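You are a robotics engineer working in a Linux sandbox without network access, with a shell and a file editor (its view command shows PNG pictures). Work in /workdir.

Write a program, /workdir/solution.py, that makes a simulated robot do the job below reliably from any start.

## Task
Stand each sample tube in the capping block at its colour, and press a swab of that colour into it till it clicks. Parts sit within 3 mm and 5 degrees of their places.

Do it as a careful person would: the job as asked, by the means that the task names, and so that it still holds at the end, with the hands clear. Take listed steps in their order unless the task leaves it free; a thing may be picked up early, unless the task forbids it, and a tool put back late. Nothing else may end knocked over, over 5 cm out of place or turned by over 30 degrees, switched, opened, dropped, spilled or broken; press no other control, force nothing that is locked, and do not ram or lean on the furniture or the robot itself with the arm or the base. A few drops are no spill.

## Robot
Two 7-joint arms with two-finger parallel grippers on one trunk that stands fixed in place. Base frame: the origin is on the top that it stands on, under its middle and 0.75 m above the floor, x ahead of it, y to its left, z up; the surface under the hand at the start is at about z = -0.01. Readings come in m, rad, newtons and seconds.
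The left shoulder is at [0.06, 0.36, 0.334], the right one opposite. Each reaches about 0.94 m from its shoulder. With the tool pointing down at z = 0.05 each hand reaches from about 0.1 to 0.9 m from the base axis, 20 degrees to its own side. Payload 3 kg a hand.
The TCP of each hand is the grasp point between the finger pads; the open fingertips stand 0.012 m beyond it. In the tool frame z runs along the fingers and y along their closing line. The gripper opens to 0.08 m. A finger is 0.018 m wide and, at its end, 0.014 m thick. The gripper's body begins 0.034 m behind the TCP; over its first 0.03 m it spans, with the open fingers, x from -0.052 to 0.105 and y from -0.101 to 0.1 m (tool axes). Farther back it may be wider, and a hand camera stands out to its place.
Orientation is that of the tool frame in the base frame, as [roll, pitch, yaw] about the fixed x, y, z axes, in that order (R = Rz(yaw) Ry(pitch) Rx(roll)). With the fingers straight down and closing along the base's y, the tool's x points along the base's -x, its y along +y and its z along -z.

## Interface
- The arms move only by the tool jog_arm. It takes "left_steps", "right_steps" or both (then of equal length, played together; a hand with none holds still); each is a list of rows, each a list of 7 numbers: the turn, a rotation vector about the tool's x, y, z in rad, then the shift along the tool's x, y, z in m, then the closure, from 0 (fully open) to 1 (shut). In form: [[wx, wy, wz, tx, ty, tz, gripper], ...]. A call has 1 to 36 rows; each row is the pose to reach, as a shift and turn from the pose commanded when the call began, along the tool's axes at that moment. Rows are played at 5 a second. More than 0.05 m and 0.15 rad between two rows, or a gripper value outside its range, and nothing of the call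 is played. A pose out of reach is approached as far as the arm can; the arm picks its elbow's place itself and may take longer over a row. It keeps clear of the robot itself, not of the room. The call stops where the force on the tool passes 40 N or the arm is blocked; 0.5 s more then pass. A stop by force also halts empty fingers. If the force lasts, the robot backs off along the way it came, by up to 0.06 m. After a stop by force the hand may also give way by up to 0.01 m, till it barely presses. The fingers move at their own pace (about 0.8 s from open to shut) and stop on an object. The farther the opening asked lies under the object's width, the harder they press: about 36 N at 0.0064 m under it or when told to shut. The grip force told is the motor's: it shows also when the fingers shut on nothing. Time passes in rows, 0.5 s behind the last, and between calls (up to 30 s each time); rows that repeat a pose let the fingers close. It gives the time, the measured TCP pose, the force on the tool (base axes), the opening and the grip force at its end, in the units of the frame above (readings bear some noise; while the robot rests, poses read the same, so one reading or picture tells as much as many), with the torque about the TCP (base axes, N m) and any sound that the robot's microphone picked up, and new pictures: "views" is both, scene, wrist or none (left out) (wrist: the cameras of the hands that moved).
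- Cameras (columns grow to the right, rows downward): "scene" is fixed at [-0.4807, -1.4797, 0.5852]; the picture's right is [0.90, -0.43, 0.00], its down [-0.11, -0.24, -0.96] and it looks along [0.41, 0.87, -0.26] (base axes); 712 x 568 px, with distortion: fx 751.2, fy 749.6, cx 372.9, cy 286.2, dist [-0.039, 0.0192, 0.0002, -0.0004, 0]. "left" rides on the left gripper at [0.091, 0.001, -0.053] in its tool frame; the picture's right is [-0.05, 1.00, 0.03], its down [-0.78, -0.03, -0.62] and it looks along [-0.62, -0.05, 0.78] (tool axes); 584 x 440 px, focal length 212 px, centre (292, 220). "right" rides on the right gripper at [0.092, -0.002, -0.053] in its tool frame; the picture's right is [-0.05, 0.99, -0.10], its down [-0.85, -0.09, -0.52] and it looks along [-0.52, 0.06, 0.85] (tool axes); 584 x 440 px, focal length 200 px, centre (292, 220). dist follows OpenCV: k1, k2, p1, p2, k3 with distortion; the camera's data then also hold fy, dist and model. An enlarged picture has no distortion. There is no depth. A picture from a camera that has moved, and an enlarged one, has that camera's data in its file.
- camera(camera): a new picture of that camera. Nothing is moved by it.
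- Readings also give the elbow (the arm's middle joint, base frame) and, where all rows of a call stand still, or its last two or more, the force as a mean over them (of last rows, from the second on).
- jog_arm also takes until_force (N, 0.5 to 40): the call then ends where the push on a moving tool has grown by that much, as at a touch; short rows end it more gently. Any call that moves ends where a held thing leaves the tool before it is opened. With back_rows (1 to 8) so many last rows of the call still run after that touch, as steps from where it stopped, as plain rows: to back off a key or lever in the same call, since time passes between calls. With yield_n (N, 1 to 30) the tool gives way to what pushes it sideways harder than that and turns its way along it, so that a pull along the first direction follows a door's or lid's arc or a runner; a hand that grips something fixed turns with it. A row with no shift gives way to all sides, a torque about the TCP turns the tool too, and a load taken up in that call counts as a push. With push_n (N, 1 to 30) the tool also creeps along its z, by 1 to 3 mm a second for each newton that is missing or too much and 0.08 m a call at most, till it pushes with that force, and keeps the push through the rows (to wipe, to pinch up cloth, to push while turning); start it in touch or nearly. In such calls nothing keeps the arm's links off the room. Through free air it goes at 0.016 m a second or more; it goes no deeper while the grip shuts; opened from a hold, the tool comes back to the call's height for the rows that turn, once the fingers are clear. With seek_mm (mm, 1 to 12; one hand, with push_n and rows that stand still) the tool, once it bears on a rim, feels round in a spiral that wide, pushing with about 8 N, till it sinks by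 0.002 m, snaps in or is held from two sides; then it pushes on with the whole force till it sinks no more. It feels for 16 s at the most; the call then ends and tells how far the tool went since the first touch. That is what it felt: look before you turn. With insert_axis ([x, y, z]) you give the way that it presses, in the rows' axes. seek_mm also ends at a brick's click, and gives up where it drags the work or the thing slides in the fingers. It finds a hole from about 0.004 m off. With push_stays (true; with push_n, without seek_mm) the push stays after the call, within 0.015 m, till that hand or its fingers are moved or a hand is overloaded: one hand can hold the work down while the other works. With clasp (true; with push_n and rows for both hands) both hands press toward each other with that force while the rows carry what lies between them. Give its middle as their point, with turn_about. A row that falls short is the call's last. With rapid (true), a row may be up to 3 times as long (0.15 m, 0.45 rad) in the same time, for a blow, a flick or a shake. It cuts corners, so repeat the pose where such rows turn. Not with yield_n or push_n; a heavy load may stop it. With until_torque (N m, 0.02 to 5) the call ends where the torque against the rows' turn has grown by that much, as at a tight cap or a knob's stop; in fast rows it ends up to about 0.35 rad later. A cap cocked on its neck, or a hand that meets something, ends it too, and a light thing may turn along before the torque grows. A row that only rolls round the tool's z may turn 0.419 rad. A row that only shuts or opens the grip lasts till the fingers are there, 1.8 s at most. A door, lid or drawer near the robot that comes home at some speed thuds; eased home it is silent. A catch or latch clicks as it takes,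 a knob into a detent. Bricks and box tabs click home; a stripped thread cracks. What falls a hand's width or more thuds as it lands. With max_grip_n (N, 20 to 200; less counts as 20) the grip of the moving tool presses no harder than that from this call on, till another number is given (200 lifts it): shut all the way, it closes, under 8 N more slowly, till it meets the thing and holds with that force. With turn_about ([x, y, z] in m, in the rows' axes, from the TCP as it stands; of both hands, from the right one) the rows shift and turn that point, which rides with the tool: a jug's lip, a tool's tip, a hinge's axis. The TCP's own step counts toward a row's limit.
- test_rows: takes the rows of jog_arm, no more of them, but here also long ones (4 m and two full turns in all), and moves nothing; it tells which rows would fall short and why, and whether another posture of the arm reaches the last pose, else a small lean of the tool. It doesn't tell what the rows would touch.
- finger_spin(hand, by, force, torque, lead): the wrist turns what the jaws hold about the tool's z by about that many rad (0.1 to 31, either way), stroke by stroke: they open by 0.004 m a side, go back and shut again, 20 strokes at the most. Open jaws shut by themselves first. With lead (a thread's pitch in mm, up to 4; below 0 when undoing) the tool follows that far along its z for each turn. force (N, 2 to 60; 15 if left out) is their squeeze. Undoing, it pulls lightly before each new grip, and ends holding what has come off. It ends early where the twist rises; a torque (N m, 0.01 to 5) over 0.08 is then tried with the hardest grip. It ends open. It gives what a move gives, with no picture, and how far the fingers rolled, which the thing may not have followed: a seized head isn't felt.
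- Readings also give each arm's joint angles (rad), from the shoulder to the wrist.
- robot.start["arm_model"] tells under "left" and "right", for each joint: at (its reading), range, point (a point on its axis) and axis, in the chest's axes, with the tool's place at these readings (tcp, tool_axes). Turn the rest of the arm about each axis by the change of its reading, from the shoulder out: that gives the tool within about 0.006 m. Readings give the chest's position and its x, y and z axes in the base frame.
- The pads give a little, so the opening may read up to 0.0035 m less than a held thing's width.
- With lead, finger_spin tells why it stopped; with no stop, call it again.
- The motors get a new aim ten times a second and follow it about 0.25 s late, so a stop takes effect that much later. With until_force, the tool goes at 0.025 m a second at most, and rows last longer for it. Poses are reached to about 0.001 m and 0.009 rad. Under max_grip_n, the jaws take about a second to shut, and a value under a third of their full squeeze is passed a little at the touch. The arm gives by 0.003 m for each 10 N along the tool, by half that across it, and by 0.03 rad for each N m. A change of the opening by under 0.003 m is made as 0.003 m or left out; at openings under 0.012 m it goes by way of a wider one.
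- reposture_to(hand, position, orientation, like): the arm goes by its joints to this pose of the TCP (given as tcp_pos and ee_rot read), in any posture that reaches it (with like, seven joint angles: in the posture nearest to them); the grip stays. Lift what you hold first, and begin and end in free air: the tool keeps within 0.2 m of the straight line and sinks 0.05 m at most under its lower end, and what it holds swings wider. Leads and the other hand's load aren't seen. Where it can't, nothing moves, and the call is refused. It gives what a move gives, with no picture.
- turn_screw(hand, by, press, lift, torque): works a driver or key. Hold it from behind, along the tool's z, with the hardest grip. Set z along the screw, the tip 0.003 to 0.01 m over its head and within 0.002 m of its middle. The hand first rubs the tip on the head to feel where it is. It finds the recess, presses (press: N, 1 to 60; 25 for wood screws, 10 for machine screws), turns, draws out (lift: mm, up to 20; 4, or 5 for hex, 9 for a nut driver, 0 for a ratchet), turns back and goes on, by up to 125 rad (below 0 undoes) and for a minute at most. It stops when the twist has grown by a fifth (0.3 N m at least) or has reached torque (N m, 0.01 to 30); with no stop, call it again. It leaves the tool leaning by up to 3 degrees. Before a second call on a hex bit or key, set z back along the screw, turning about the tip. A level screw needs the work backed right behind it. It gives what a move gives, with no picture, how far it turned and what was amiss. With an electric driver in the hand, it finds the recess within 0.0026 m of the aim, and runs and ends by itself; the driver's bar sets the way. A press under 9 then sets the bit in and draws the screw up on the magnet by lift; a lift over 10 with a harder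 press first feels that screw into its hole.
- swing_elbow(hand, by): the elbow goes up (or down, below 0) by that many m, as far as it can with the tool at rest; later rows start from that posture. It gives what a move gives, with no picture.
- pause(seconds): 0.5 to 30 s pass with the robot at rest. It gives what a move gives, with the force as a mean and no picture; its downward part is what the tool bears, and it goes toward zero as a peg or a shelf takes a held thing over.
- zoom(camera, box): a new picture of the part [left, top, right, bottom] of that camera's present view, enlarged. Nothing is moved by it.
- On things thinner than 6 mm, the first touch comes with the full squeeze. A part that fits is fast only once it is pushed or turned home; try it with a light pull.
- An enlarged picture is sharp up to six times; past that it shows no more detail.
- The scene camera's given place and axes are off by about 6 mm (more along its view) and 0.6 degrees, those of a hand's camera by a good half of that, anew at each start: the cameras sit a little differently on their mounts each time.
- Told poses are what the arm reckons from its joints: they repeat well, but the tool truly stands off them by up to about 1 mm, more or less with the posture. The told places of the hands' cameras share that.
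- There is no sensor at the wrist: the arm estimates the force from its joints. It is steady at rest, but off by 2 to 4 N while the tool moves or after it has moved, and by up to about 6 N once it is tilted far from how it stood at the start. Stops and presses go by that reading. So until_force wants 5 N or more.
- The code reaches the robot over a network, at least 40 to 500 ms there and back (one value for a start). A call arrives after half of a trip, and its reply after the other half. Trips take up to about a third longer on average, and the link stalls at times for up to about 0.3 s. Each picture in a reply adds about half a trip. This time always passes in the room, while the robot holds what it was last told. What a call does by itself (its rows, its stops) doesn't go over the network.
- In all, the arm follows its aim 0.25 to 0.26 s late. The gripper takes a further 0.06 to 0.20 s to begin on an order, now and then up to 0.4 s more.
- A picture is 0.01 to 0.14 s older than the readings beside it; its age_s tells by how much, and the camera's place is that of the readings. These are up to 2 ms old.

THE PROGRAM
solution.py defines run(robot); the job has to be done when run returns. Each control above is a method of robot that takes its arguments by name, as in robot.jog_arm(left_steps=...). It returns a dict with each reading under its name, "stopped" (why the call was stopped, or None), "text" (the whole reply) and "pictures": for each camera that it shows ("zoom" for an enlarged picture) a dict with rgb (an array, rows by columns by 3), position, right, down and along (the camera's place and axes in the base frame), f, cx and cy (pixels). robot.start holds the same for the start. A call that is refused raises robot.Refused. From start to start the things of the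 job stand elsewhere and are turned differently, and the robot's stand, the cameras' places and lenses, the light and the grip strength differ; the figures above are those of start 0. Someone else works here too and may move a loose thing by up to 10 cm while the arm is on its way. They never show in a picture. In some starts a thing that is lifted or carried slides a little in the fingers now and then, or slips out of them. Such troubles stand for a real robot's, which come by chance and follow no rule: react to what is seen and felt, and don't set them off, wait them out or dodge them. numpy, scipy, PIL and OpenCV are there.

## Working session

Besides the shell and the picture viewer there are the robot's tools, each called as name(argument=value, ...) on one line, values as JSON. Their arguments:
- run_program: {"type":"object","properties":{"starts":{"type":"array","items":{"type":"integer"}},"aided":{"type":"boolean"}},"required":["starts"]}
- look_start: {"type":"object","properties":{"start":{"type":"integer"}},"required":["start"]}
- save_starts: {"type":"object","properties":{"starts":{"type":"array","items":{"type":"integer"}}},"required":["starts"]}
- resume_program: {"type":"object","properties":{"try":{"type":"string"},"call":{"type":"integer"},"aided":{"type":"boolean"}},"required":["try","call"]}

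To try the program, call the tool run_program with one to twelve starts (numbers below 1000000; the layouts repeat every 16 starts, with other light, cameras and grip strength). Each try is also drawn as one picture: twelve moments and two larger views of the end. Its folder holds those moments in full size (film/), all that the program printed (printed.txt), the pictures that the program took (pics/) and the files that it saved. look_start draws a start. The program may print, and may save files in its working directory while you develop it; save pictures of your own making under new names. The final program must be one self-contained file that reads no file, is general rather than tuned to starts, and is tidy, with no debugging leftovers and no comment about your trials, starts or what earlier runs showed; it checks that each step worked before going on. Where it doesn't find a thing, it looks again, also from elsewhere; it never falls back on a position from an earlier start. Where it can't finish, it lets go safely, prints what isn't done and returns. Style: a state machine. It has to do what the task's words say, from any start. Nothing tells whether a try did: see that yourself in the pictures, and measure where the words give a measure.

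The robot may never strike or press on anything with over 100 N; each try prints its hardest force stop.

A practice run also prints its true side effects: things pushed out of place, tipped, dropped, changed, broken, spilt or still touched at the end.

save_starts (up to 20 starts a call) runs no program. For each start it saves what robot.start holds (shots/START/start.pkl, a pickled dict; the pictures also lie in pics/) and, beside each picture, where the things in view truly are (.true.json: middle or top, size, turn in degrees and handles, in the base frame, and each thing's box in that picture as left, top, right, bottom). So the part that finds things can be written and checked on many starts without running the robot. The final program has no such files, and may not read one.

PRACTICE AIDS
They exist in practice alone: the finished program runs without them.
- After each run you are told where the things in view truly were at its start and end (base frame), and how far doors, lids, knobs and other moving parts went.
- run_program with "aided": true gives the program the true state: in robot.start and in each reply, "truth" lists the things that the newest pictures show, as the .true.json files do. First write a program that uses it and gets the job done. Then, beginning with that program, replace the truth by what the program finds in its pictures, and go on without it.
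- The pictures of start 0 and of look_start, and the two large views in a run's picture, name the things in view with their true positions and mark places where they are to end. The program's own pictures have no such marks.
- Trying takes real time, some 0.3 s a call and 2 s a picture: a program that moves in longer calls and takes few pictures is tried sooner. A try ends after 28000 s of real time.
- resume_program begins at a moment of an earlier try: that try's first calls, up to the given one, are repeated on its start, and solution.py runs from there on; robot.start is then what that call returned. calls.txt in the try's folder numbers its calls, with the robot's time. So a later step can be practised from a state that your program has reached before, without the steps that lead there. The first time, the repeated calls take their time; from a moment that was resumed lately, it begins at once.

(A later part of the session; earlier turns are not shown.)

```bash
cd /workdir && ls && wc -l src/*.py dev/*.py && cat build.sh && cat src/10_geometry.py
```

```text
__pycache__
build.sh
dev
pics
runs
sheet.py
shots
solution.py
src
start0
   184 src/10_geometry.py
   554 src/20_vision.py
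   222 src/30_arm.py
   265 src/40_planner.py
   507 src/50_job.py
    30 dev/base0.py
    31 dev/blocks.py
    28 dev/col.py
    11 dev/common.py
    47 dev/devlog.py
    23 dev/dims.py
    22 dev/dims2.py
     7 dev/ed.py
     2 dev/film.py
     9 dev/last.py
    52 dev/meas.py
    39 dev/meas2.py
     8 dev/mont.py
    26 dev/null.py
    40 dev/replay.py
     9 dev/resume.py
  1779 dev/sol.py
    15 dev/stats.py
    12 dev/sw.py
    25 dev/t_held.py
    16 dev/t_held2.py
    19 dev/t_stick.py
    35 dev/t_survey.py
  4017 total
#!/bin/bash
# ./build.sh dev | final
cd /workdir
if [ "$1" = final ]; then cat src/*.py | grep -v '#DEV$' > solution.py
else cat src/10_geometry.py dev/devlog.py src/[2-9]*.py > solution.py; cp solution.py dev/sol.py; fi
python3 -m py_compile solution.py && wc -l solution.py
"""Stand each sample tube in the capping block at its colour and click a swab into it.

The job is a state machine (see Job). It finds the block, calibrates both hand cameras on
it, surveys the table, and then moves one part at a time: first the tubes, then the swabs.
Every step is checked by sight, force or sound before the next one begins.
Lengths are in metres, angles in radians and forces in newtons.
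"""

import enum
import itertools
import re
from collections import Counter
from dataclasses import dataclass, field, replace
from typing import NamedTuple

import cv2
import numpy as np
from scipy import ndimage
from scipy.optimize import least_squares
from scipy.spatial.transform import Rotation

# ----------------------------------------------------------------------------------------
# The things of the job
# ----------------------------------------------------------------------------------------

COLOURS = ("red", "green", "blue")  # a colour is the index of its channel in a picture
UP = np.array([0.0, 0.0, 1.0])

HOLE_COUNT = 6
HOLE_PITCH = 0.040
BLOCK_HEIGHT = 0.036
PATCH_SIZE = (0.026, 0.016)  # the colour patch beside a hole: along and across the block
PATCH_OFFSET = 0.026

PART_RADIUS = 0.009
LABEL_SPAN = (0.008, 0.0633)  # depths under a tube's mouth
CAP_LENGTH = 0.025           # depths under a swab's top
PLUG_END = 0.033
STICK_END = 0.097
PLUG_RADIUS = 0.0064


class Kind(NamedTuple):
    name: str
    length: float
    painted: tuple        # the depths between which it is coloured
    grip_depths: tuple    # of the TCP under its top, the firmest first
    racked_top: float     # heights over the table
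    seated_top: float
    holder_height: float
    engagement: float     # how deep its widest stretch goes into its seat


TUBE = Kind("tube", 0.100, LABEL_SPAN, (0.021, 0.013), 0.106, 0.106, 0.028, 0.030)
SWAB = Kind("swab", 0.110, (0.0, CAP_LENGTH), (0.012,), 0.127, 0.131, 0.102, 0.008)


def unit(vectors):
    return vectors / np.maximum(np.linalg.norm(vectors, axis=-1, keepdims=True), 1e-12)


def wrap(angle):
    return (angle + np.pi) % (2 * np.pi) - np.pi


def bearing(vector):
    return np.arctan2(vector[1], vector[0])


def level(angle):
    """The level unit vector with this bearing."""
    return np.array([np.cos(angle), np.sin(angle), 0.0])


def at_height(point, z):
    return np.array([point[0], point[1], z])


def flat_distance(a, b):
    return np.linalg.norm((a - b)[..., :2], axis=-1)


def angle_between(a, b):
    return np.arccos(np.clip(a @ b, -1.0, 1.0))


def ramp(value, zero, one):
    return np.clip((value - zero) / (one - zero), 0.0, 1.0)


@dataclass(eq=False)
class Part:
    """A tube or a swab: the middle of its upper end, and its axis from the foot to there."""

    kind: Kind
    colour: int
    top: np.ndarray
    axis: np.ndarray = field(default_factory=UP.copy)

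    def at(self, depth):
        return self.top - depth * self.axis

    @property
    def foot(self):
        return self.at(self.kind.length)

    @property
    def tilt(self):
        return angle_between(self.axis, UP)

    @property
    def fallen(self):
        return self.tilt > 0.15

    def __str__(self):
        return f"{COLOURS[self.colour]} {self.kind.name}"


class Block(NamedTuple):
    """The capping block: the middle of its row of holes, and the bearing of that row."""

    centre: np.ndarray
    yaw: float
    colours: tuple

    @property
    def along(self):
        return level(self.yaw)

    @property
    def across(self):
        """From the patches to the holes."""
        return level(self.yaw + np.pi / 2)

    @property
    def table(self):
        return self.centre[2] - BLOCK_HEIGHT

    def hole(self, slot):
        return self.centre + (slot - (HOLE_COUNT - 1) / 2) * HOLE_PITCH * self.along

    def patch(self, slot):
        return self.hole(slot) - PATCH_OFFSET * self.across

    def slot_at(self, place):
        return next((slot for slot in range(HOLE_COUNT) if flat_distance(place, self.hole(slot)) < 0.015), None)

    def nudged(self, change):
        return Block(self.centre + change[:3], self.yaw + change[3], self.colours)


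class Pose(NamedTuple):
    """A place of the TCP; the columns of axes are the tool's x, y and z."""

    position: np.ndarray
    axes: np.ndarray

    @classmethod
    def downward(cls, position, heading, lean=0.0):
        """The camera looks toward the heading, and a positive lean swings the tips that way."""
        turn = Rotation.from_euler("ZY", [heading, -lean]).as_matrix()
        return cls(np.array(position, float), turn * [-1.0, 1.0, -1.0])

    @property
    def heading(self):
        return wrap(bearing(self.axes[:, 1]) - np.pi / 2)

    @property
    def lean(self):
        return np.arctan2(self.axes[:, 2] @ level(self.heading), -self.axes[2, 2])

    def shifted(self, shift):
        return Pose(self.position + shift, self.axes)

    def at_height(self, z):
        return Pose(at_height(self.position, z), self.axes)

    def to_base(self, part):
        return replace(part, top=self.position + self.axes @ part.top, axis=self.axes @ part.axis)

    def to_tool(self, part):
        return replace(part, top=(part.top - self.position) @ self.axes, axis=part.axis @ self.axes)
```

```bash
cd /workdir && cat src/20_vision.py
```

```text
# ----------------------------------------------------------------------------------------
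# Cameras and pictures
# ----------------------------------------------------------------------------------------

def purity(rgb):
    """How purely red, green and blue each pixel is, whatever its brightness."""
    r, g, b = np.moveaxis(rgb, -1, 0)
    excess = np.stack([r - np.maximum(g, b) - abs(g - b) / 2,
                       g - np.maximum(r, b) - abs(r - b) / 2,
                       b - np.maximum(r, g)], axis=-1)
    return np.maximum(excess, 0) / (np.maximum(rgb, 0) + 10)


def tint_of(rgb, blur):
    """Each pixel's colour without its brightness."""
    levels = np.log(cv2.GaussianBlur(rgb, (0, 0), blur) + 8)
    return levels - levels.mean(axis=2, keepdims=True)


def sample(image, pixels, outside=0.0):
    """The image's values at a 2-D array of pixel positions."""
    pixels = pixels.astype(np.float32)
    return cv2.remap(image, pixels[..., 0], pixels[..., 1], cv2.INTER_LINEAR,
                     borderMode=cv2.BORDER_CONSTANT, borderValue=(outside,) * 3)


class View:
    """A picture with its geometry, corrected by what is known of its camera's mounting."""

    def __init__(self, picture, camera):
        self.camera = camera
        self.rgb = picture["rgb"].astype(np.float32)
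        self.size = np.array(self.rgb.shape[1::-1])
        self.focal = picture["f"]
        self.middle = np.array([picture["cx"], picture["cy"]])
        self.told_eye = np.array(picture["position"], float)
        self.told_axes = np.array([picture["right"], picture["down"], picture["along"]], float)
        pure = purity(cv2.GaussianBlur(self.rgb, (0, 0), 0.7))
        self.paint = ramp(pure, np.float32([0.22, 0.16, 0.13]), np.float32([0.42, 0.30, 0.28]))

    @property
    def eye(self):
        return self.told_eye + self.camera.shift @ self.told_axes

    @property
    def station(self):
        """The same for all views taken from one place."""
        return tuple(self.told_eye.round(2))

    def project(self, points):
        local = (points - self.eye) @ (self.camera.turn @ self.told_axes).T
        return self.middle + self.focal * local[..., :2] / np.maximum(local[..., 2:], 1e-3)

    def on_level(self, pixels, z):
        """Where the rays of these pixels meet the height z."""
        local = np.c_[(pixels - self.middle) / self.focal, np.ones(len(pixels))]
        rays = local @ (self.camera.turn @ self.told_axes)
        return self.eye + rays * (z - self.eye[2]) / np.minimum(rays[:, 2:], -1e-3)

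    def shows(self, pixels):
        return np.all((pixels >= 0) & (pixels <= self.size - 1), axis=-1)

    def scale(self, point):
        """Pixels to the metre at this point."""
        return self.focal / max((point - self.eye) @ self.told_axes[2], 1e-3)

    def paint_at(self, points, outside=0.0):
        return sample(self.paint, self.project(points), outside)


class Camera:
    """The scene camera, or the camera of a hand whose pose is given by mount()."""

    MAX_ZOOM = 5.0

    def __init__(self, robot, name, mount=lambda: Pose(np.zeros(3), np.eye(3))):
        self.robot = robot
        self.name = name
        self.mount = mount
        self.correct(np.zeros(6))
        self.first_pose = mount()
        self.first_view = View(robot.start["pictures"][name], self)

    def correct(self, error):
        self.turn = Rotation.from_rotvec(error[:3]).as_matrix()
        self.shift = np.array(error[3:])

    def take(self, low=-np.inf, high=np.inf):
        """A picture of the box between two pixels; by default of the whole field."""
        size = self.first_view.size
        low, high = np.clip(low, 0, size), np.clip(high, 0, size)
        half = size / 2 * max(np.max((high - low) / size), 1 / self.MAX_ZOOM)
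        middle = np.clip((low + high) / 2, half, size - half)
        box = [int(round(edge)) for edge in (*(middle - half), *(middle + half))]
        return View(self.robot.zoom(camera=self.name, box=box)["pictures"]["zoom"], self)

    def look_at(self, points, margin):
        """A picture that is just large enough for these points and a margin round them."""
        around = np.array(points)[:, None] + margin * np.r_[np.eye(3), -np.eye(3)]
        pose = self.mount()
        local = (around.reshape(-1, 3) - pose.position) @ pose.axes
        pixels = self.first_view.project(self.first_pose.position + local @ self.first_pose.axes.T)
        return self.take(pixels.min(axis=0), pixels.max(axis=0))


# ----------------------------------------------------------------------------------------
# Fitting the outlines of coloured shapes
# ----------------------------------------------------------------------------------------

def border(points, tangent, outward, colour):
    """Rows of an outline: a point, the outline's direction there, the way out, the colour."""
    zeros = np.zeros_like(points)
    return np.c_[points, zeros + tangent, zeros + outward, zeros[:, 0] + colour]


def block_outline(block):
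    steps = np.linspace(-0.35, 0.35, 4)[:, None]
    long_side, short_side = PATCH_SIZE[0] * block.along, PATCH_SIZE[1] * block.across
    return np.vstack([
        border(block.patch(slot) + sign * out / 2 + steps * side, unit(side), sign * unit(out), colour)
        for slot, colour in enumerate(block.colours)
        for out, side in ((long_side, short_side), (short_side, long_side))
        for sign in (1, -1)])


def part_outline(part, eye, gripped=False):
    """The outline of a tube's label or a swab's cap, as seen from the eye."""
    offset = eye - part.top
    aside = offset - part.axis * (offset @ part.axis)
    front = unit(aside)
    side = np.cross(part.axis, front)

    def arc(depth, radius, outward, gap=0.0):
        angles = np.linspace(-1.1, 1.1, 15)
        angles = angles[abs(angles) >= gap, None]
        spokes = np.cos(angles) * front + np.sin(angles) * side
        tangents = np.cos(angles) * side - np.sin(angles) * front
        return border(part.at(depth) + radius * spokes, tangents, outward * part.axis, part.colour)

    def flanks(depths, radius=PART_RADIUS):
        graze = min(radius / np.linalg.norm(aside), 1.0)
        normals = [graze * front + sign * np.sqrt(1 - graze ** 2) * side for sign in (1, -1)]
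        return [border(part.at(depths[:, None]) + radius * normal, part.axis, normal, part.colour)
                for normal in normals]

    if part.kind is TUBE:
        # Only the label's two ends are coloured all round; between them it has a white field.
        upper, lower = LABEL_SPAN
        band = np.linspace(0.001, 0.003, 3)
        return np.vstack([arc(upper, PART_RADIUS, 1), arc(lower, PART_RADIUS, -1),
                          *flanks(np.r_[upper + band, lower - band])])
    plug = [arc(CAP_LENGTH, PART_RADIUS, -1, gap=0.9), arc(PLUG_END - 0.0015, PLUG_RADIUS, -1)]
    if gripped:
        # So near the camera the cap's top may glare, and its sides mirror the pads.
        return np.vstack([*plug, *flanks(CAP_LENGTH - np.array([0.0005, 0.0015]))])
    bevel = 0.0005
    crown = arc(bevel, np.copysign(PART_RADIUS - bevel, -(offset @ part.axis)), 1)
    lower_end = plug if part.fallen else [arc(CAP_LENGTH, PART_RADIUS, -1)]
    return np.vstack([crown, *lower_end, *flanks(np.linspace(0.003, CAP_LENGTH - 0.002, 10))])


def trace(view, outline, reach):
    """Seeks the colour's edge within reach (pixels) of each outline point.

    Gives the edges' pixels, the normals along which they were sought, and which were found.
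    """
    points = outline[:, :3]
    pixels = view.project(points)
    normals = unit(view.project(points + 1e-4 * outline[:, 3:6]) - pixels)[:, ::-1] * [1, -1]
    outward = view.project(points + 1e-4 * outline[:, 6:9]) - pixels
    normals *= np.sign(np.sum(outward * normals, axis=1, keepdims=True))

    offsets = np.arange(-reach - 4, reach + 4.01, 0.5)
    spots = pixels[:, None] + offsets[:, None] * normals[:, None]
    profiles = sample(view.rgb, spots)
    rows = np.arange(len(points))
    slope = np.linalg.norm(ndimage.gaussian_filter1d(profiles, 1.5, axis=1, order=1), axis=2)
    pure = purity(ndimage.gaussian_filter1d(profiles, 1.5, axis=1))[rows, :, outline[:, 9].astype(int)]
    drop = np.roll(pure, 5, axis=1) - np.roll(pure, -5, axis=1)
    peaks = (slope >= np.roll(slope, 1, axis=1)) & (slope > np.roll(slope, -1, axis=1))
    strength = slope * np.minimum(drop, 0.3) * (peaks & (drop > 0.1) & (abs(offsets) <= reach))

    best = strength.argmax(axis=1)
    found = (strength[rows, best] > 0) & view.shows(spots).all(axis=1)
    before, peak, after = (slope[rows, best + step] for step in (-1, 0, 1))
    distance = offsets[best] + 0.25 * (after - before) / np.maximum(2 * peak - before - after, 1e-6)
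    return pixels + (distance * found)[:, None] * normals, normals, found


def fit_outline(views, outline_of, spread, reach):
    """The change, of about the given spread, that lays outline_of(change, view) on the edges.

    Edges are first sought within reach (metres). Also gives, for each view, the share of the
    outline that lies on an edge in the end.
    """
    spread = np.array(spread)
    change = np.zeros(len(spread))

    def gaps(change, view, edges):
        pixels, normals, found = edges
        return np.sum((view.project(outline_of(change, view)[:, :3]) - pixels) * normals, axis=1)[found]

    def misfit(change, traced):
        scaled = np.concatenate([gaps(change, view, edges) / width for view, edges, width in traced])
        return np.r_[np.sign(scaled) * np.sqrt(np.log1p(scaled ** 2)), change / spread]

    scales = [view.scale(outline_of(change, view)[:, :3].mean(axis=0)) for view in views]
    for fraction in (1.0, 0.5, 0.2, 0.0):
        traced = []
        for view, scale in zip(views, scales):
            pixels = np.clip(max(fraction * reach, 0.0007) * scale, 2.5, 40)
            traced.append((view, trace(view, outline_of(change, view), pixels), pixels / 5))
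        change = least_squares(misfit, change, x_scale=spread, args=(traced,), max_nfev=12).x
    return change, [np.sum(abs(gaps(change, view, edges)) < max(1.2, 0.0005 * scale)) / len(edges[2])
                    for (view, edges, _), scale in zip(traced, scales)]


def fit_part(views, part, shift, tip, reach=0.003):
    """The part as the views show it, and how well each view agrees.

    It is expected to have shifted by about shift (x, y, z) and tipped by about tip.
    """
    def nudged(change):
        axis = unit(part.axis + change[3:] - part.axis * (change[3:] @ part.axis))
        return replace(part, top=part.top + change[:3], axis=axis)

    change, shares = fit_outline(views, lambda change, view: part_outline(nudged(change), view.eye),
                                 [*shift, tip, tip, tip], reach)
    return nudged(change), shares


def outline_contrast(view, outline, gap):
    """How much more of its colour lies just inside the outline than just outside it."""
    step = gap * outline[:, 6:9]
    inside, outside = view.paint_at(np.array([outline[:, :3] - step, outline[:, :3] + step]))
    return np.mean((inside - outside)[np.arange(len(outline)), outline[:, 9].astype(int)])


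# ----------------------------------------------------------------------------------------
# Finding things
# ----------------------------------------------------------------------------------------

WORK_AREA = np.array([[-0.05, -0.75], [0.80, 0.75]])


def in_work_area(points):
    return np.all((points[..., :2] > WORK_AREA[0]) & (points[..., :2] < WORK_AREA[1]), axis=-1)


def level_grid(low, high, step, z):
    xs, ys = np.arange(low[0], high[0], step), np.arange(low[1], high[1], step)
    return np.stack([*np.meshgrid(xs, ys, indexing="ij"), np.full((len(xs), len(ys)), z)], axis=-1)


def find_patches(view, z):
    """Places and colours of the blobs that could be patches of the block at the height z."""
    places, colours = [], []
    for colour in range(len(COLOURS)):
        mask = (view.paint[..., colour] > 0.5).astype(np.uint8)
        _, _, stats, middles = cv2.connectedComponentsWithStats(mask)
        for pixel_count, middle in zip(stats[1:, cv2.CC_STAT_AREA], middles[1:]):
            if pixel_count < 8:
                continue
            place, right, below = view.on_level(middle + np.array([[0, 0], [1, 0], [0, 1]]), z)
            area = pixel_count * abs(np.cross(right - place, below - place)[2])
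            if in_work_area(place) and 0.45 < area / np.prod(PATCH_SIZE) < 1.6:
                places.append(place)
                colours.append(colour)
    return np.array(places), np.array(colours)


def find_block(view, z):
    """The block, where the view shows its whole row of patches at about the height z."""
    places, colours = find_patches(view, z)
    best_error, block = 0.004, None
    for first, last in itertools.permutations(places, 2):
        row = last - first
        across = np.cross(UP, unit(row))
        # The patches lie on the side of the holes that faces the worker.
        if across[0] < 0 or abs(np.linalg.norm(row) / (HOLE_COUNT - 1) / HOLE_PITCH - 1) > 0.12:
            continue
        distances = flat_distance(np.linspace(first, last, HOLE_COUNT)[:, None], places)
        error = distances.min(axis=1).max()
        if error < best_error:
            best_error = error
            block = Block((first + last) / 2 + PATCH_OFFSET * across, bearing(row),
                          tuple(int(colour) for colour in colours[distances.argmin(axis=1)]))
    return block


def calibrate_on_block(camera, views, block):
    """Corrects the camera's mounting so that all views agree on the block, and gives that."""
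    def outline_of(change, _):
        camera.correct(change[4:])
        return block_outline(block.nudged(change))

    change, shares = fit_outline(views, outline_of, [0.02] * 3 + [0.1] + [0.003] * 3 + [0.003] * 3, 0.010)
    camera.correct(change[4:])
    return block.nudged(change), shares


def colour_clusters(view, table):
    """Boxes (pixels) round the largest groups of coloured things in the work area."""
    rows, columns = np.nonzero(view.paint.max(axis=2) > 0.8)
    near = in_work_area(view.on_level(np.c_[columns, rows], table + 0.06))
    mask = np.zeros(view.rgb.shape[:2], np.uint8)
    mask[rows[near], columns[near]] = 1
    count, groups, stats, _ = cv2.connectedComponentsWithStats(cv2.dilate(mask, np.ones((25, 25), np.uint8)))
    weights = np.bincount(groups[mask > 0], minlength=count)
    return [(stats[group, :2], stats[group, :2] + stats[group, 2:4])
            for group in np.argsort(-weights)[:6] if weights[group] >= 12]


def upright_score(view, kind, tops):
    """For a grid of places: how much each colour looks like an upright part with its top there."""
    front = unit((view.eye - tops) * [1, 1, 0])
    side = np.cross(UP, front)

    def paint(depth, angle, radius=PART_RADIUS, outside=0.0):
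        spoke = np.cos(angle) * front + np.sin(angle) * side
        return view.paint_at(tops - depth * UP + radius * spoke, outside)

    def end(depth, inward):
        return np.mean([paint(depth + inward, angle) - paint(depth - inward, angle, outside=1.0)
                        for angle in (-0.9, 0.0, 0.9)], axis=0)

    def flanks(depth):
        return np.min([paint(depth, angle, 0.007) - paint(depth, angle, 0.012, 1.0) / 2
                       for angle in (-1.3, 1.3)], axis=0)

    if kind is TUBE:
        upper, lower = LABEL_SPAN
        body = np.max([paint((upper + lower) / 2, angle) for angle in (-1.1, 0.0, 1.1)], axis=0)
        return (2 * end(upper, 0.002) + end(lower, -0.002) + body / 2 + flanks(upper + 0.003) / 2) / 4
    crown = np.mean([paint(0.0, angle, 0.006) - paint(0.0, angle, 0.012, 1.0)
                     for angle in (2.2, np.pi, -2.2)], axis=0)
    return (crown + end(CAP_LENGTH, -0.003) + flanks(0.012)) / 3 * paint(0.0, 0.0, 0.0)


def clearest(views, part):
    """The three views that show the part best."""
    showing = [view for view in views if view.shows(view.project(part.top))]
    return sorted(showing, key=lambda view: -outline_contrast(view, part_outline(part, view.eye), 0.002))[:3]


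def confirm(views, guess, height=0.0005, tip=0.001):
    """Fits a guessed part in the views that show it; gives it with its support, 0 to 1."""
    showing = clearest(views, guess)
    if len(showing) < 2:
        return guess, 0.0
    part, _ = fit_part(showing, guess, (0.003, 0.003, height), tip)
    shares = sorted(fit_part([view], part, (0.001, 0.001, 0.0002), 0.002, reach=0.002)[1][0] for view in showing)
    return part, np.mean(shares[-2:])


def find_upright(views, kind, z):
    """The parts of this kind that stand upright with their tops at the height z."""
    step = 0.0015
    grid = level_grid(*WORK_AREA, step, z)
    scores = {}
    for view in views:
        coarse = view.paint_at(grid[::4, ::4] - 0.012 * UP).max(axis=2) > 0.5
        for window in ndimage.find_objects(ndimage.label(ndimage.binary_dilation(coarse, iterations=4))[0]):
            window = tuple(slice(4 * span.start, 4 * span.stop) for span in window)
            score = cv2.dilate(upright_score(view, kind, grid[window]), np.ones((3, 3), np.uint8))
            best = scores.setdefault(view.station, np.zeros(grid.shape, np.float32))
            best[window] = np.maximum(best[window], score)
    if len(scores) < 2:
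        return []
    votes = cv2.blur(np.sum(np.square(list(scores.values())), axis=0), (3, 3))
    strongest = votes.max(axis=2)
    peaks = np.argwhere((strongest == ndimage.maximum_filter(strongest, 15)) & (strongest > 0.5))
    parts = []
    for i, j in sorted(peaks, key=lambda peak: -strongest[tuple(peak)])[:3 * HOLE_COUNT]:
        guess = Part(kind, int(votes[i, j].argmax()), grid[i, j])
        if all(flat_distance(guess.top, other.top) > 2 * PART_RADIUS for other in parts):
            part, support = confirm(views, guess)
            log("cand", guess, guess.top, round(float(strongest[i, j]), 2), part.top, round(support, 2))  #DEV
            if support > 0.4:
                parts.append(part)
    return parts


def unexplained(view, colour, block, known):
    """The blobs of this colour, filled in, that belong neither to the block nor to a known part."""
    mask = (view.paint[..., colour] > 0.4).astype(np.uint8)
    shapes = [(block.patch(slot) - 0.006 * block.along, block.patch(slot) + 0.006 * block.along)
              for slot in range(HOLE_COUNT) if block.colours[slot] == colour]
    shapes += [tuple(map(part.at, part.kind.painted)) for part in known if part.colour == colour]
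    for ends in shapes:
        pixels = view.project(np.array(ends))
        if view.shows(pixels).any():
            cv2.line(mask, *pixels.round().astype(int).tolist(), 0, int(0.025 * view.scale(ends[0])) + 1)
    for contour in cv2.findContours(mask, cv2.RETR_EXTERNAL, cv2.CHAIN_APPROX_SIMPLE)[0]:
        cv2.fillConvexPoly(mask, cv2.convexHull(contour), 1)
    return cv2.GaussianBlur(mask.astype(np.float32), (0, 0), view.focal / 250)


def summed_over_stations(views, values):
    best = {}
    for view, value in zip(views, values):
        best[view.station] = np.maximum(best.get(view.station, 0.0), value)
    return np.sum(np.square(list(best.values())), axis=0)


def cylinder_score(view, mask, middles, axes, length):
    """How well a coloured cylinder with each of these middles and axes fills a blob of the mask."""
    sights = unit(view.eye - middles)
    sides = unit(np.cross(axes, sights))
    lengthwise = np.cross(sights, sides)
    bulge = PART_RADIUS * abs(np.sum(axes * sights, axis=1, keepdims=True))

    def rim(gap):
        flanks = [middles + along * length * axes + sign * (PART_RADIUS + gap) * sides
                  for along in (-0.4, 0.0, 0.4) for sign in (1, -1)]
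        ends = [middles + sign * (length / 2 * axes + (bulge + gap) * lengthwise) for sign in (1, -1)]
        return sample(mask, view.project(np.array(flanks + 2 * ends))).mean(axis=0)

    return rim(-0.003) - rim(0.003)


def tail_contrast(view, part):
    """How much the part's uncoloured end stands out from what lies beside it."""
    depths = np.linspace(part.kind.painted[1] + 0.016, part.kind.length - 0.004, 12)[:, None]
    side = unit(np.cross(part.axis, view.eye - part.top))
    offsets = np.linspace(-0.014, 0.014, 29)[:, None, None]
    levels = np.log(sample(view.rgb, view.project(part.at(depths) + offsets * side)) + 8)
    contrast = np.min([np.linalg.norm(levels[6:-6] - levels[edge], axis=2) for edge in (0, -1)], axis=0)
    return np.median(contrast.max(axis=0))


def find_stray(views, kind, colour, block, known):
    """A part of this kind and colour that lies or leans anywhere, or None."""
    masks = [unexplained(view, colour, block, known) for view in views]
    grids = np.array([level_grid(*WORK_AREA, 0.005, block.table + z) for z in np.arange(PART_RADIUS, 0.14, 0.007)])
    votes = ndimage.uniform_filter(np.array([
        summed_over_stations(views, [sample(mask, view.project(grid)) for view, mask in zip(views, masks)])
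        for grid in grids]), 3)
    length = kind.painted[1] - kind.painted[0]
    random = np.random.default_rng(0)
    for _ in range(5):
        middle, axis = grids[np.unravel_index(votes.argmax(), votes.shape)], np.zeros(3)
        log("  peak", middle, round(float(votes.max()), 2))  #DEV
        votes[np.linalg.norm(grids - middle, axis=-1) < 0.035] = 0
        for spread in (1.0, 0.6, 0.3, 0.15, 0.08):
            middles = middle + random.normal(0, 0.008 * spread, (6000, 3))
            axes = unit(axis + random.normal(0, 0.7 * spread, (6000, 3)))
            best = summed_over_stations(views, [cylinder_score(view, mask, middles, axes, length)
                                                for view, mask in zip(views, masks)]).argmax()
            middle, axis = middles[best], axes[best]
        guesses = [Part(kind, colour, middle + np.mean(kind.painted) * way, way) for way in (axis, -axis)]
        fits = [confirm(views, guess, 0.003, 0.1) for guess in guesses]
        showing = clearest(views, guesses[0])
        fits = [(part, support, sum(tail_contrast(view, part) for view in showing))
                for part, support in fits if part.foot[2] > block.table - 0.015]
        for f in fits: log("  stray", f[0], f[0].top, f[0].axis, np.round(f[1:], 2))  #DEV
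        if any(support > 0.5 for _, support, _ in fits):
            return max(fits, key=lambda fit: fit[1] * fit[2])[0]
    return None


def best_match(view, candidates, gap):
    return max(candidates, key=lambda part: outline_contrast(view, part_outline(part, view.eye), gap))


def relocate(view, part):
    """A part that rests within a few millimetres of where it was, or None."""
    offsets = itertools.product(np.linspace(-0.006, 0.006, 7), repeat=2)
    guess = best_match(view, [replace(part, top=part.top + (x, y, 0)) for x, y in offsets], 0.0015)
    tip = 0.03 if part.fallen else 0.01 if part.kind is TUBE else 0.002
    seen, (share,) = fit_part([view], guess, (0.003, 0.003, 0.0003), tip)
    log("  upright", round(share, 2))  #DEV
    return seen if share > 0.33 else None


def locate_block(view, block):
    """The block as this one view shows it, which takes out the arm's own small errors."""
    change, _ = fit_outline([view], lambda change, _: block_outline(block.nudged(change)),
                            (0.001, 0.001, 0.0001, 0.0005), 0.003)
    return block.nudged(change)


def stick_end(view, swab):
    """The pixel at which a swab's wooden stick meets its cotton, or None where that is unclear."""
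    side = np.cross(swab.axis, view.eye - swab.top)
    height, distance, side = (view.eye - swab.top) @ swab.axis, np.linalg.norm(side), unit(side)
    hidden = (PLUG_END + height) * distance / max(distance - PLUG_RADIUS, 1e-3) - height
    if hidden > STICK_END - 0.03:
        return None
    depths = np.arange(hidden + 0.003, STICK_END + 0.07, 0.0005)
    slants = np.linspace(-0.03, 0.03, 25)[:, None, None]
    pixels = view.project(swab.at(depths[:, None]) + slants * (depths[:, None] - 0.01) * side)
    tints = sample(tint_of(view.rgb, 0.8), pixels)
    wood = np.median(tints[10:15, :24], axis=(0, 1))
    likeness = 1 - 2 * ramp(np.linalg.norm(tints - wood, axis=2), 0.045, 0.1)
    runs = ndimage.uniform_filter1d(np.cumsum(likeness, axis=1), 3, axis=0)
    # The stick ends at the first marked drop; other sticks may lie in line beyond it.
    runs[np.logical_or.accumulate(runs < np.maximum.accumulate(runs, axis=1) - 8, axis=1)] = 0
    line, end = np.unravel_index(runs.argmax(), runs.shape)
    log("  stick", round(runs[line, end] / (end + 1), 2), line, round(depths[end], 4))  #DEV
    clear = runs[line, end] > max(0.5 * end, 25) and view.shows(pixels[line, min(end + 10, len(depths) - 1)])
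    return pixels[line, end] if clear and end < len(depths) - 10 else None


def regripped(held, change):
    """The held part (tool frame) slid along itself, shifted in x and y, and turned about x and y."""
    turn = Rotation.from_rotvec([change[3], change[4], 0]).as_matrix()
    return replace(held, top=turn @ held.at(change[0]) + (change[1], change[2], 0), axis=turn @ held.axis)


def locate_held(view, pose, held):
    """How a part sits between the pads (tool frame), given how it sat before; None if unseen."""
    def outline(part, change):
        return part_outline(pose.to_base(regripped(part, change)), view.eye, gripped=True)

    slides = np.arange(-0.016, 0.03, 0.001)
    for shifts, turns in (([0], [0]), ([-0.004, 0, 0.004], np.arange(-0.4, 0.41, 0.08))):
        guess = regripped(held, max(itertools.product(slides, shifts, [0], [0], turns),
                                    key=lambda change: outline_contrast(view, outline(held, change), 0.0015)))
        spread = (0.002, 0.0005, 0.0005, 0.004, 0.01) if held.kind is TUBE else (0.002, 0.0002, 0.0005, 0.002, 0.002)
        change, (share,) = fit_outline([view], lambda change, _: outline(guess, change), spread, 0.002)
        log("  held share", round(share, 2))  #DEV
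        if share > 0.5:
            return regripped(guess, change)
    return None


def aim_of_swab(view, pose, held):
    """The held swab (tool frame) turned so that its stick ends where the view shows it, or None."""
    def pixels(change):
        swab = pose.to_base(regripped(held, (change[0], 0, 0, 0, change[1])))
        return view.project(np.array([swab.at(PLUG_END), swab.at(STICK_END)]))

    end = stick_end(view, pose.to_base(held))
    if end is None:
        return None
    seen = np.array([pixels(np.zeros(2))[0], end])
    slide, turn = least_squares(lambda change: (pixels(change) - seen).ravel(), np.zeros(2), x_scale=(0.001, 0.01)).x
    return regripped(held, (slide, 0, 0, 0, turn))


def bare_table(view, block):
    """Which pixels have the colour that the table has round the block."""
    tint = tint_of(view.rgb, 1.2)
    around = level_grid(block.centre - 0.15, block.centre + 0.15, 0.01, block.table)
    pixels = view.project(around)
    samples = sample(tint, pixels)[view.shows(pixels)]
    if len(samples) < 50:
        return np.zeros(tint.shape[:2], np.float32)
    strength = np.linalg.norm(samples, axis=1)
    reference = np.median(samples[strength >= np.percentile(strength, 40)], axis=0)
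    return (np.linalg.norm(tint - reference, axis=2) < 0.55 * np.linalg.norm(reference)).astype(np.float32)
```

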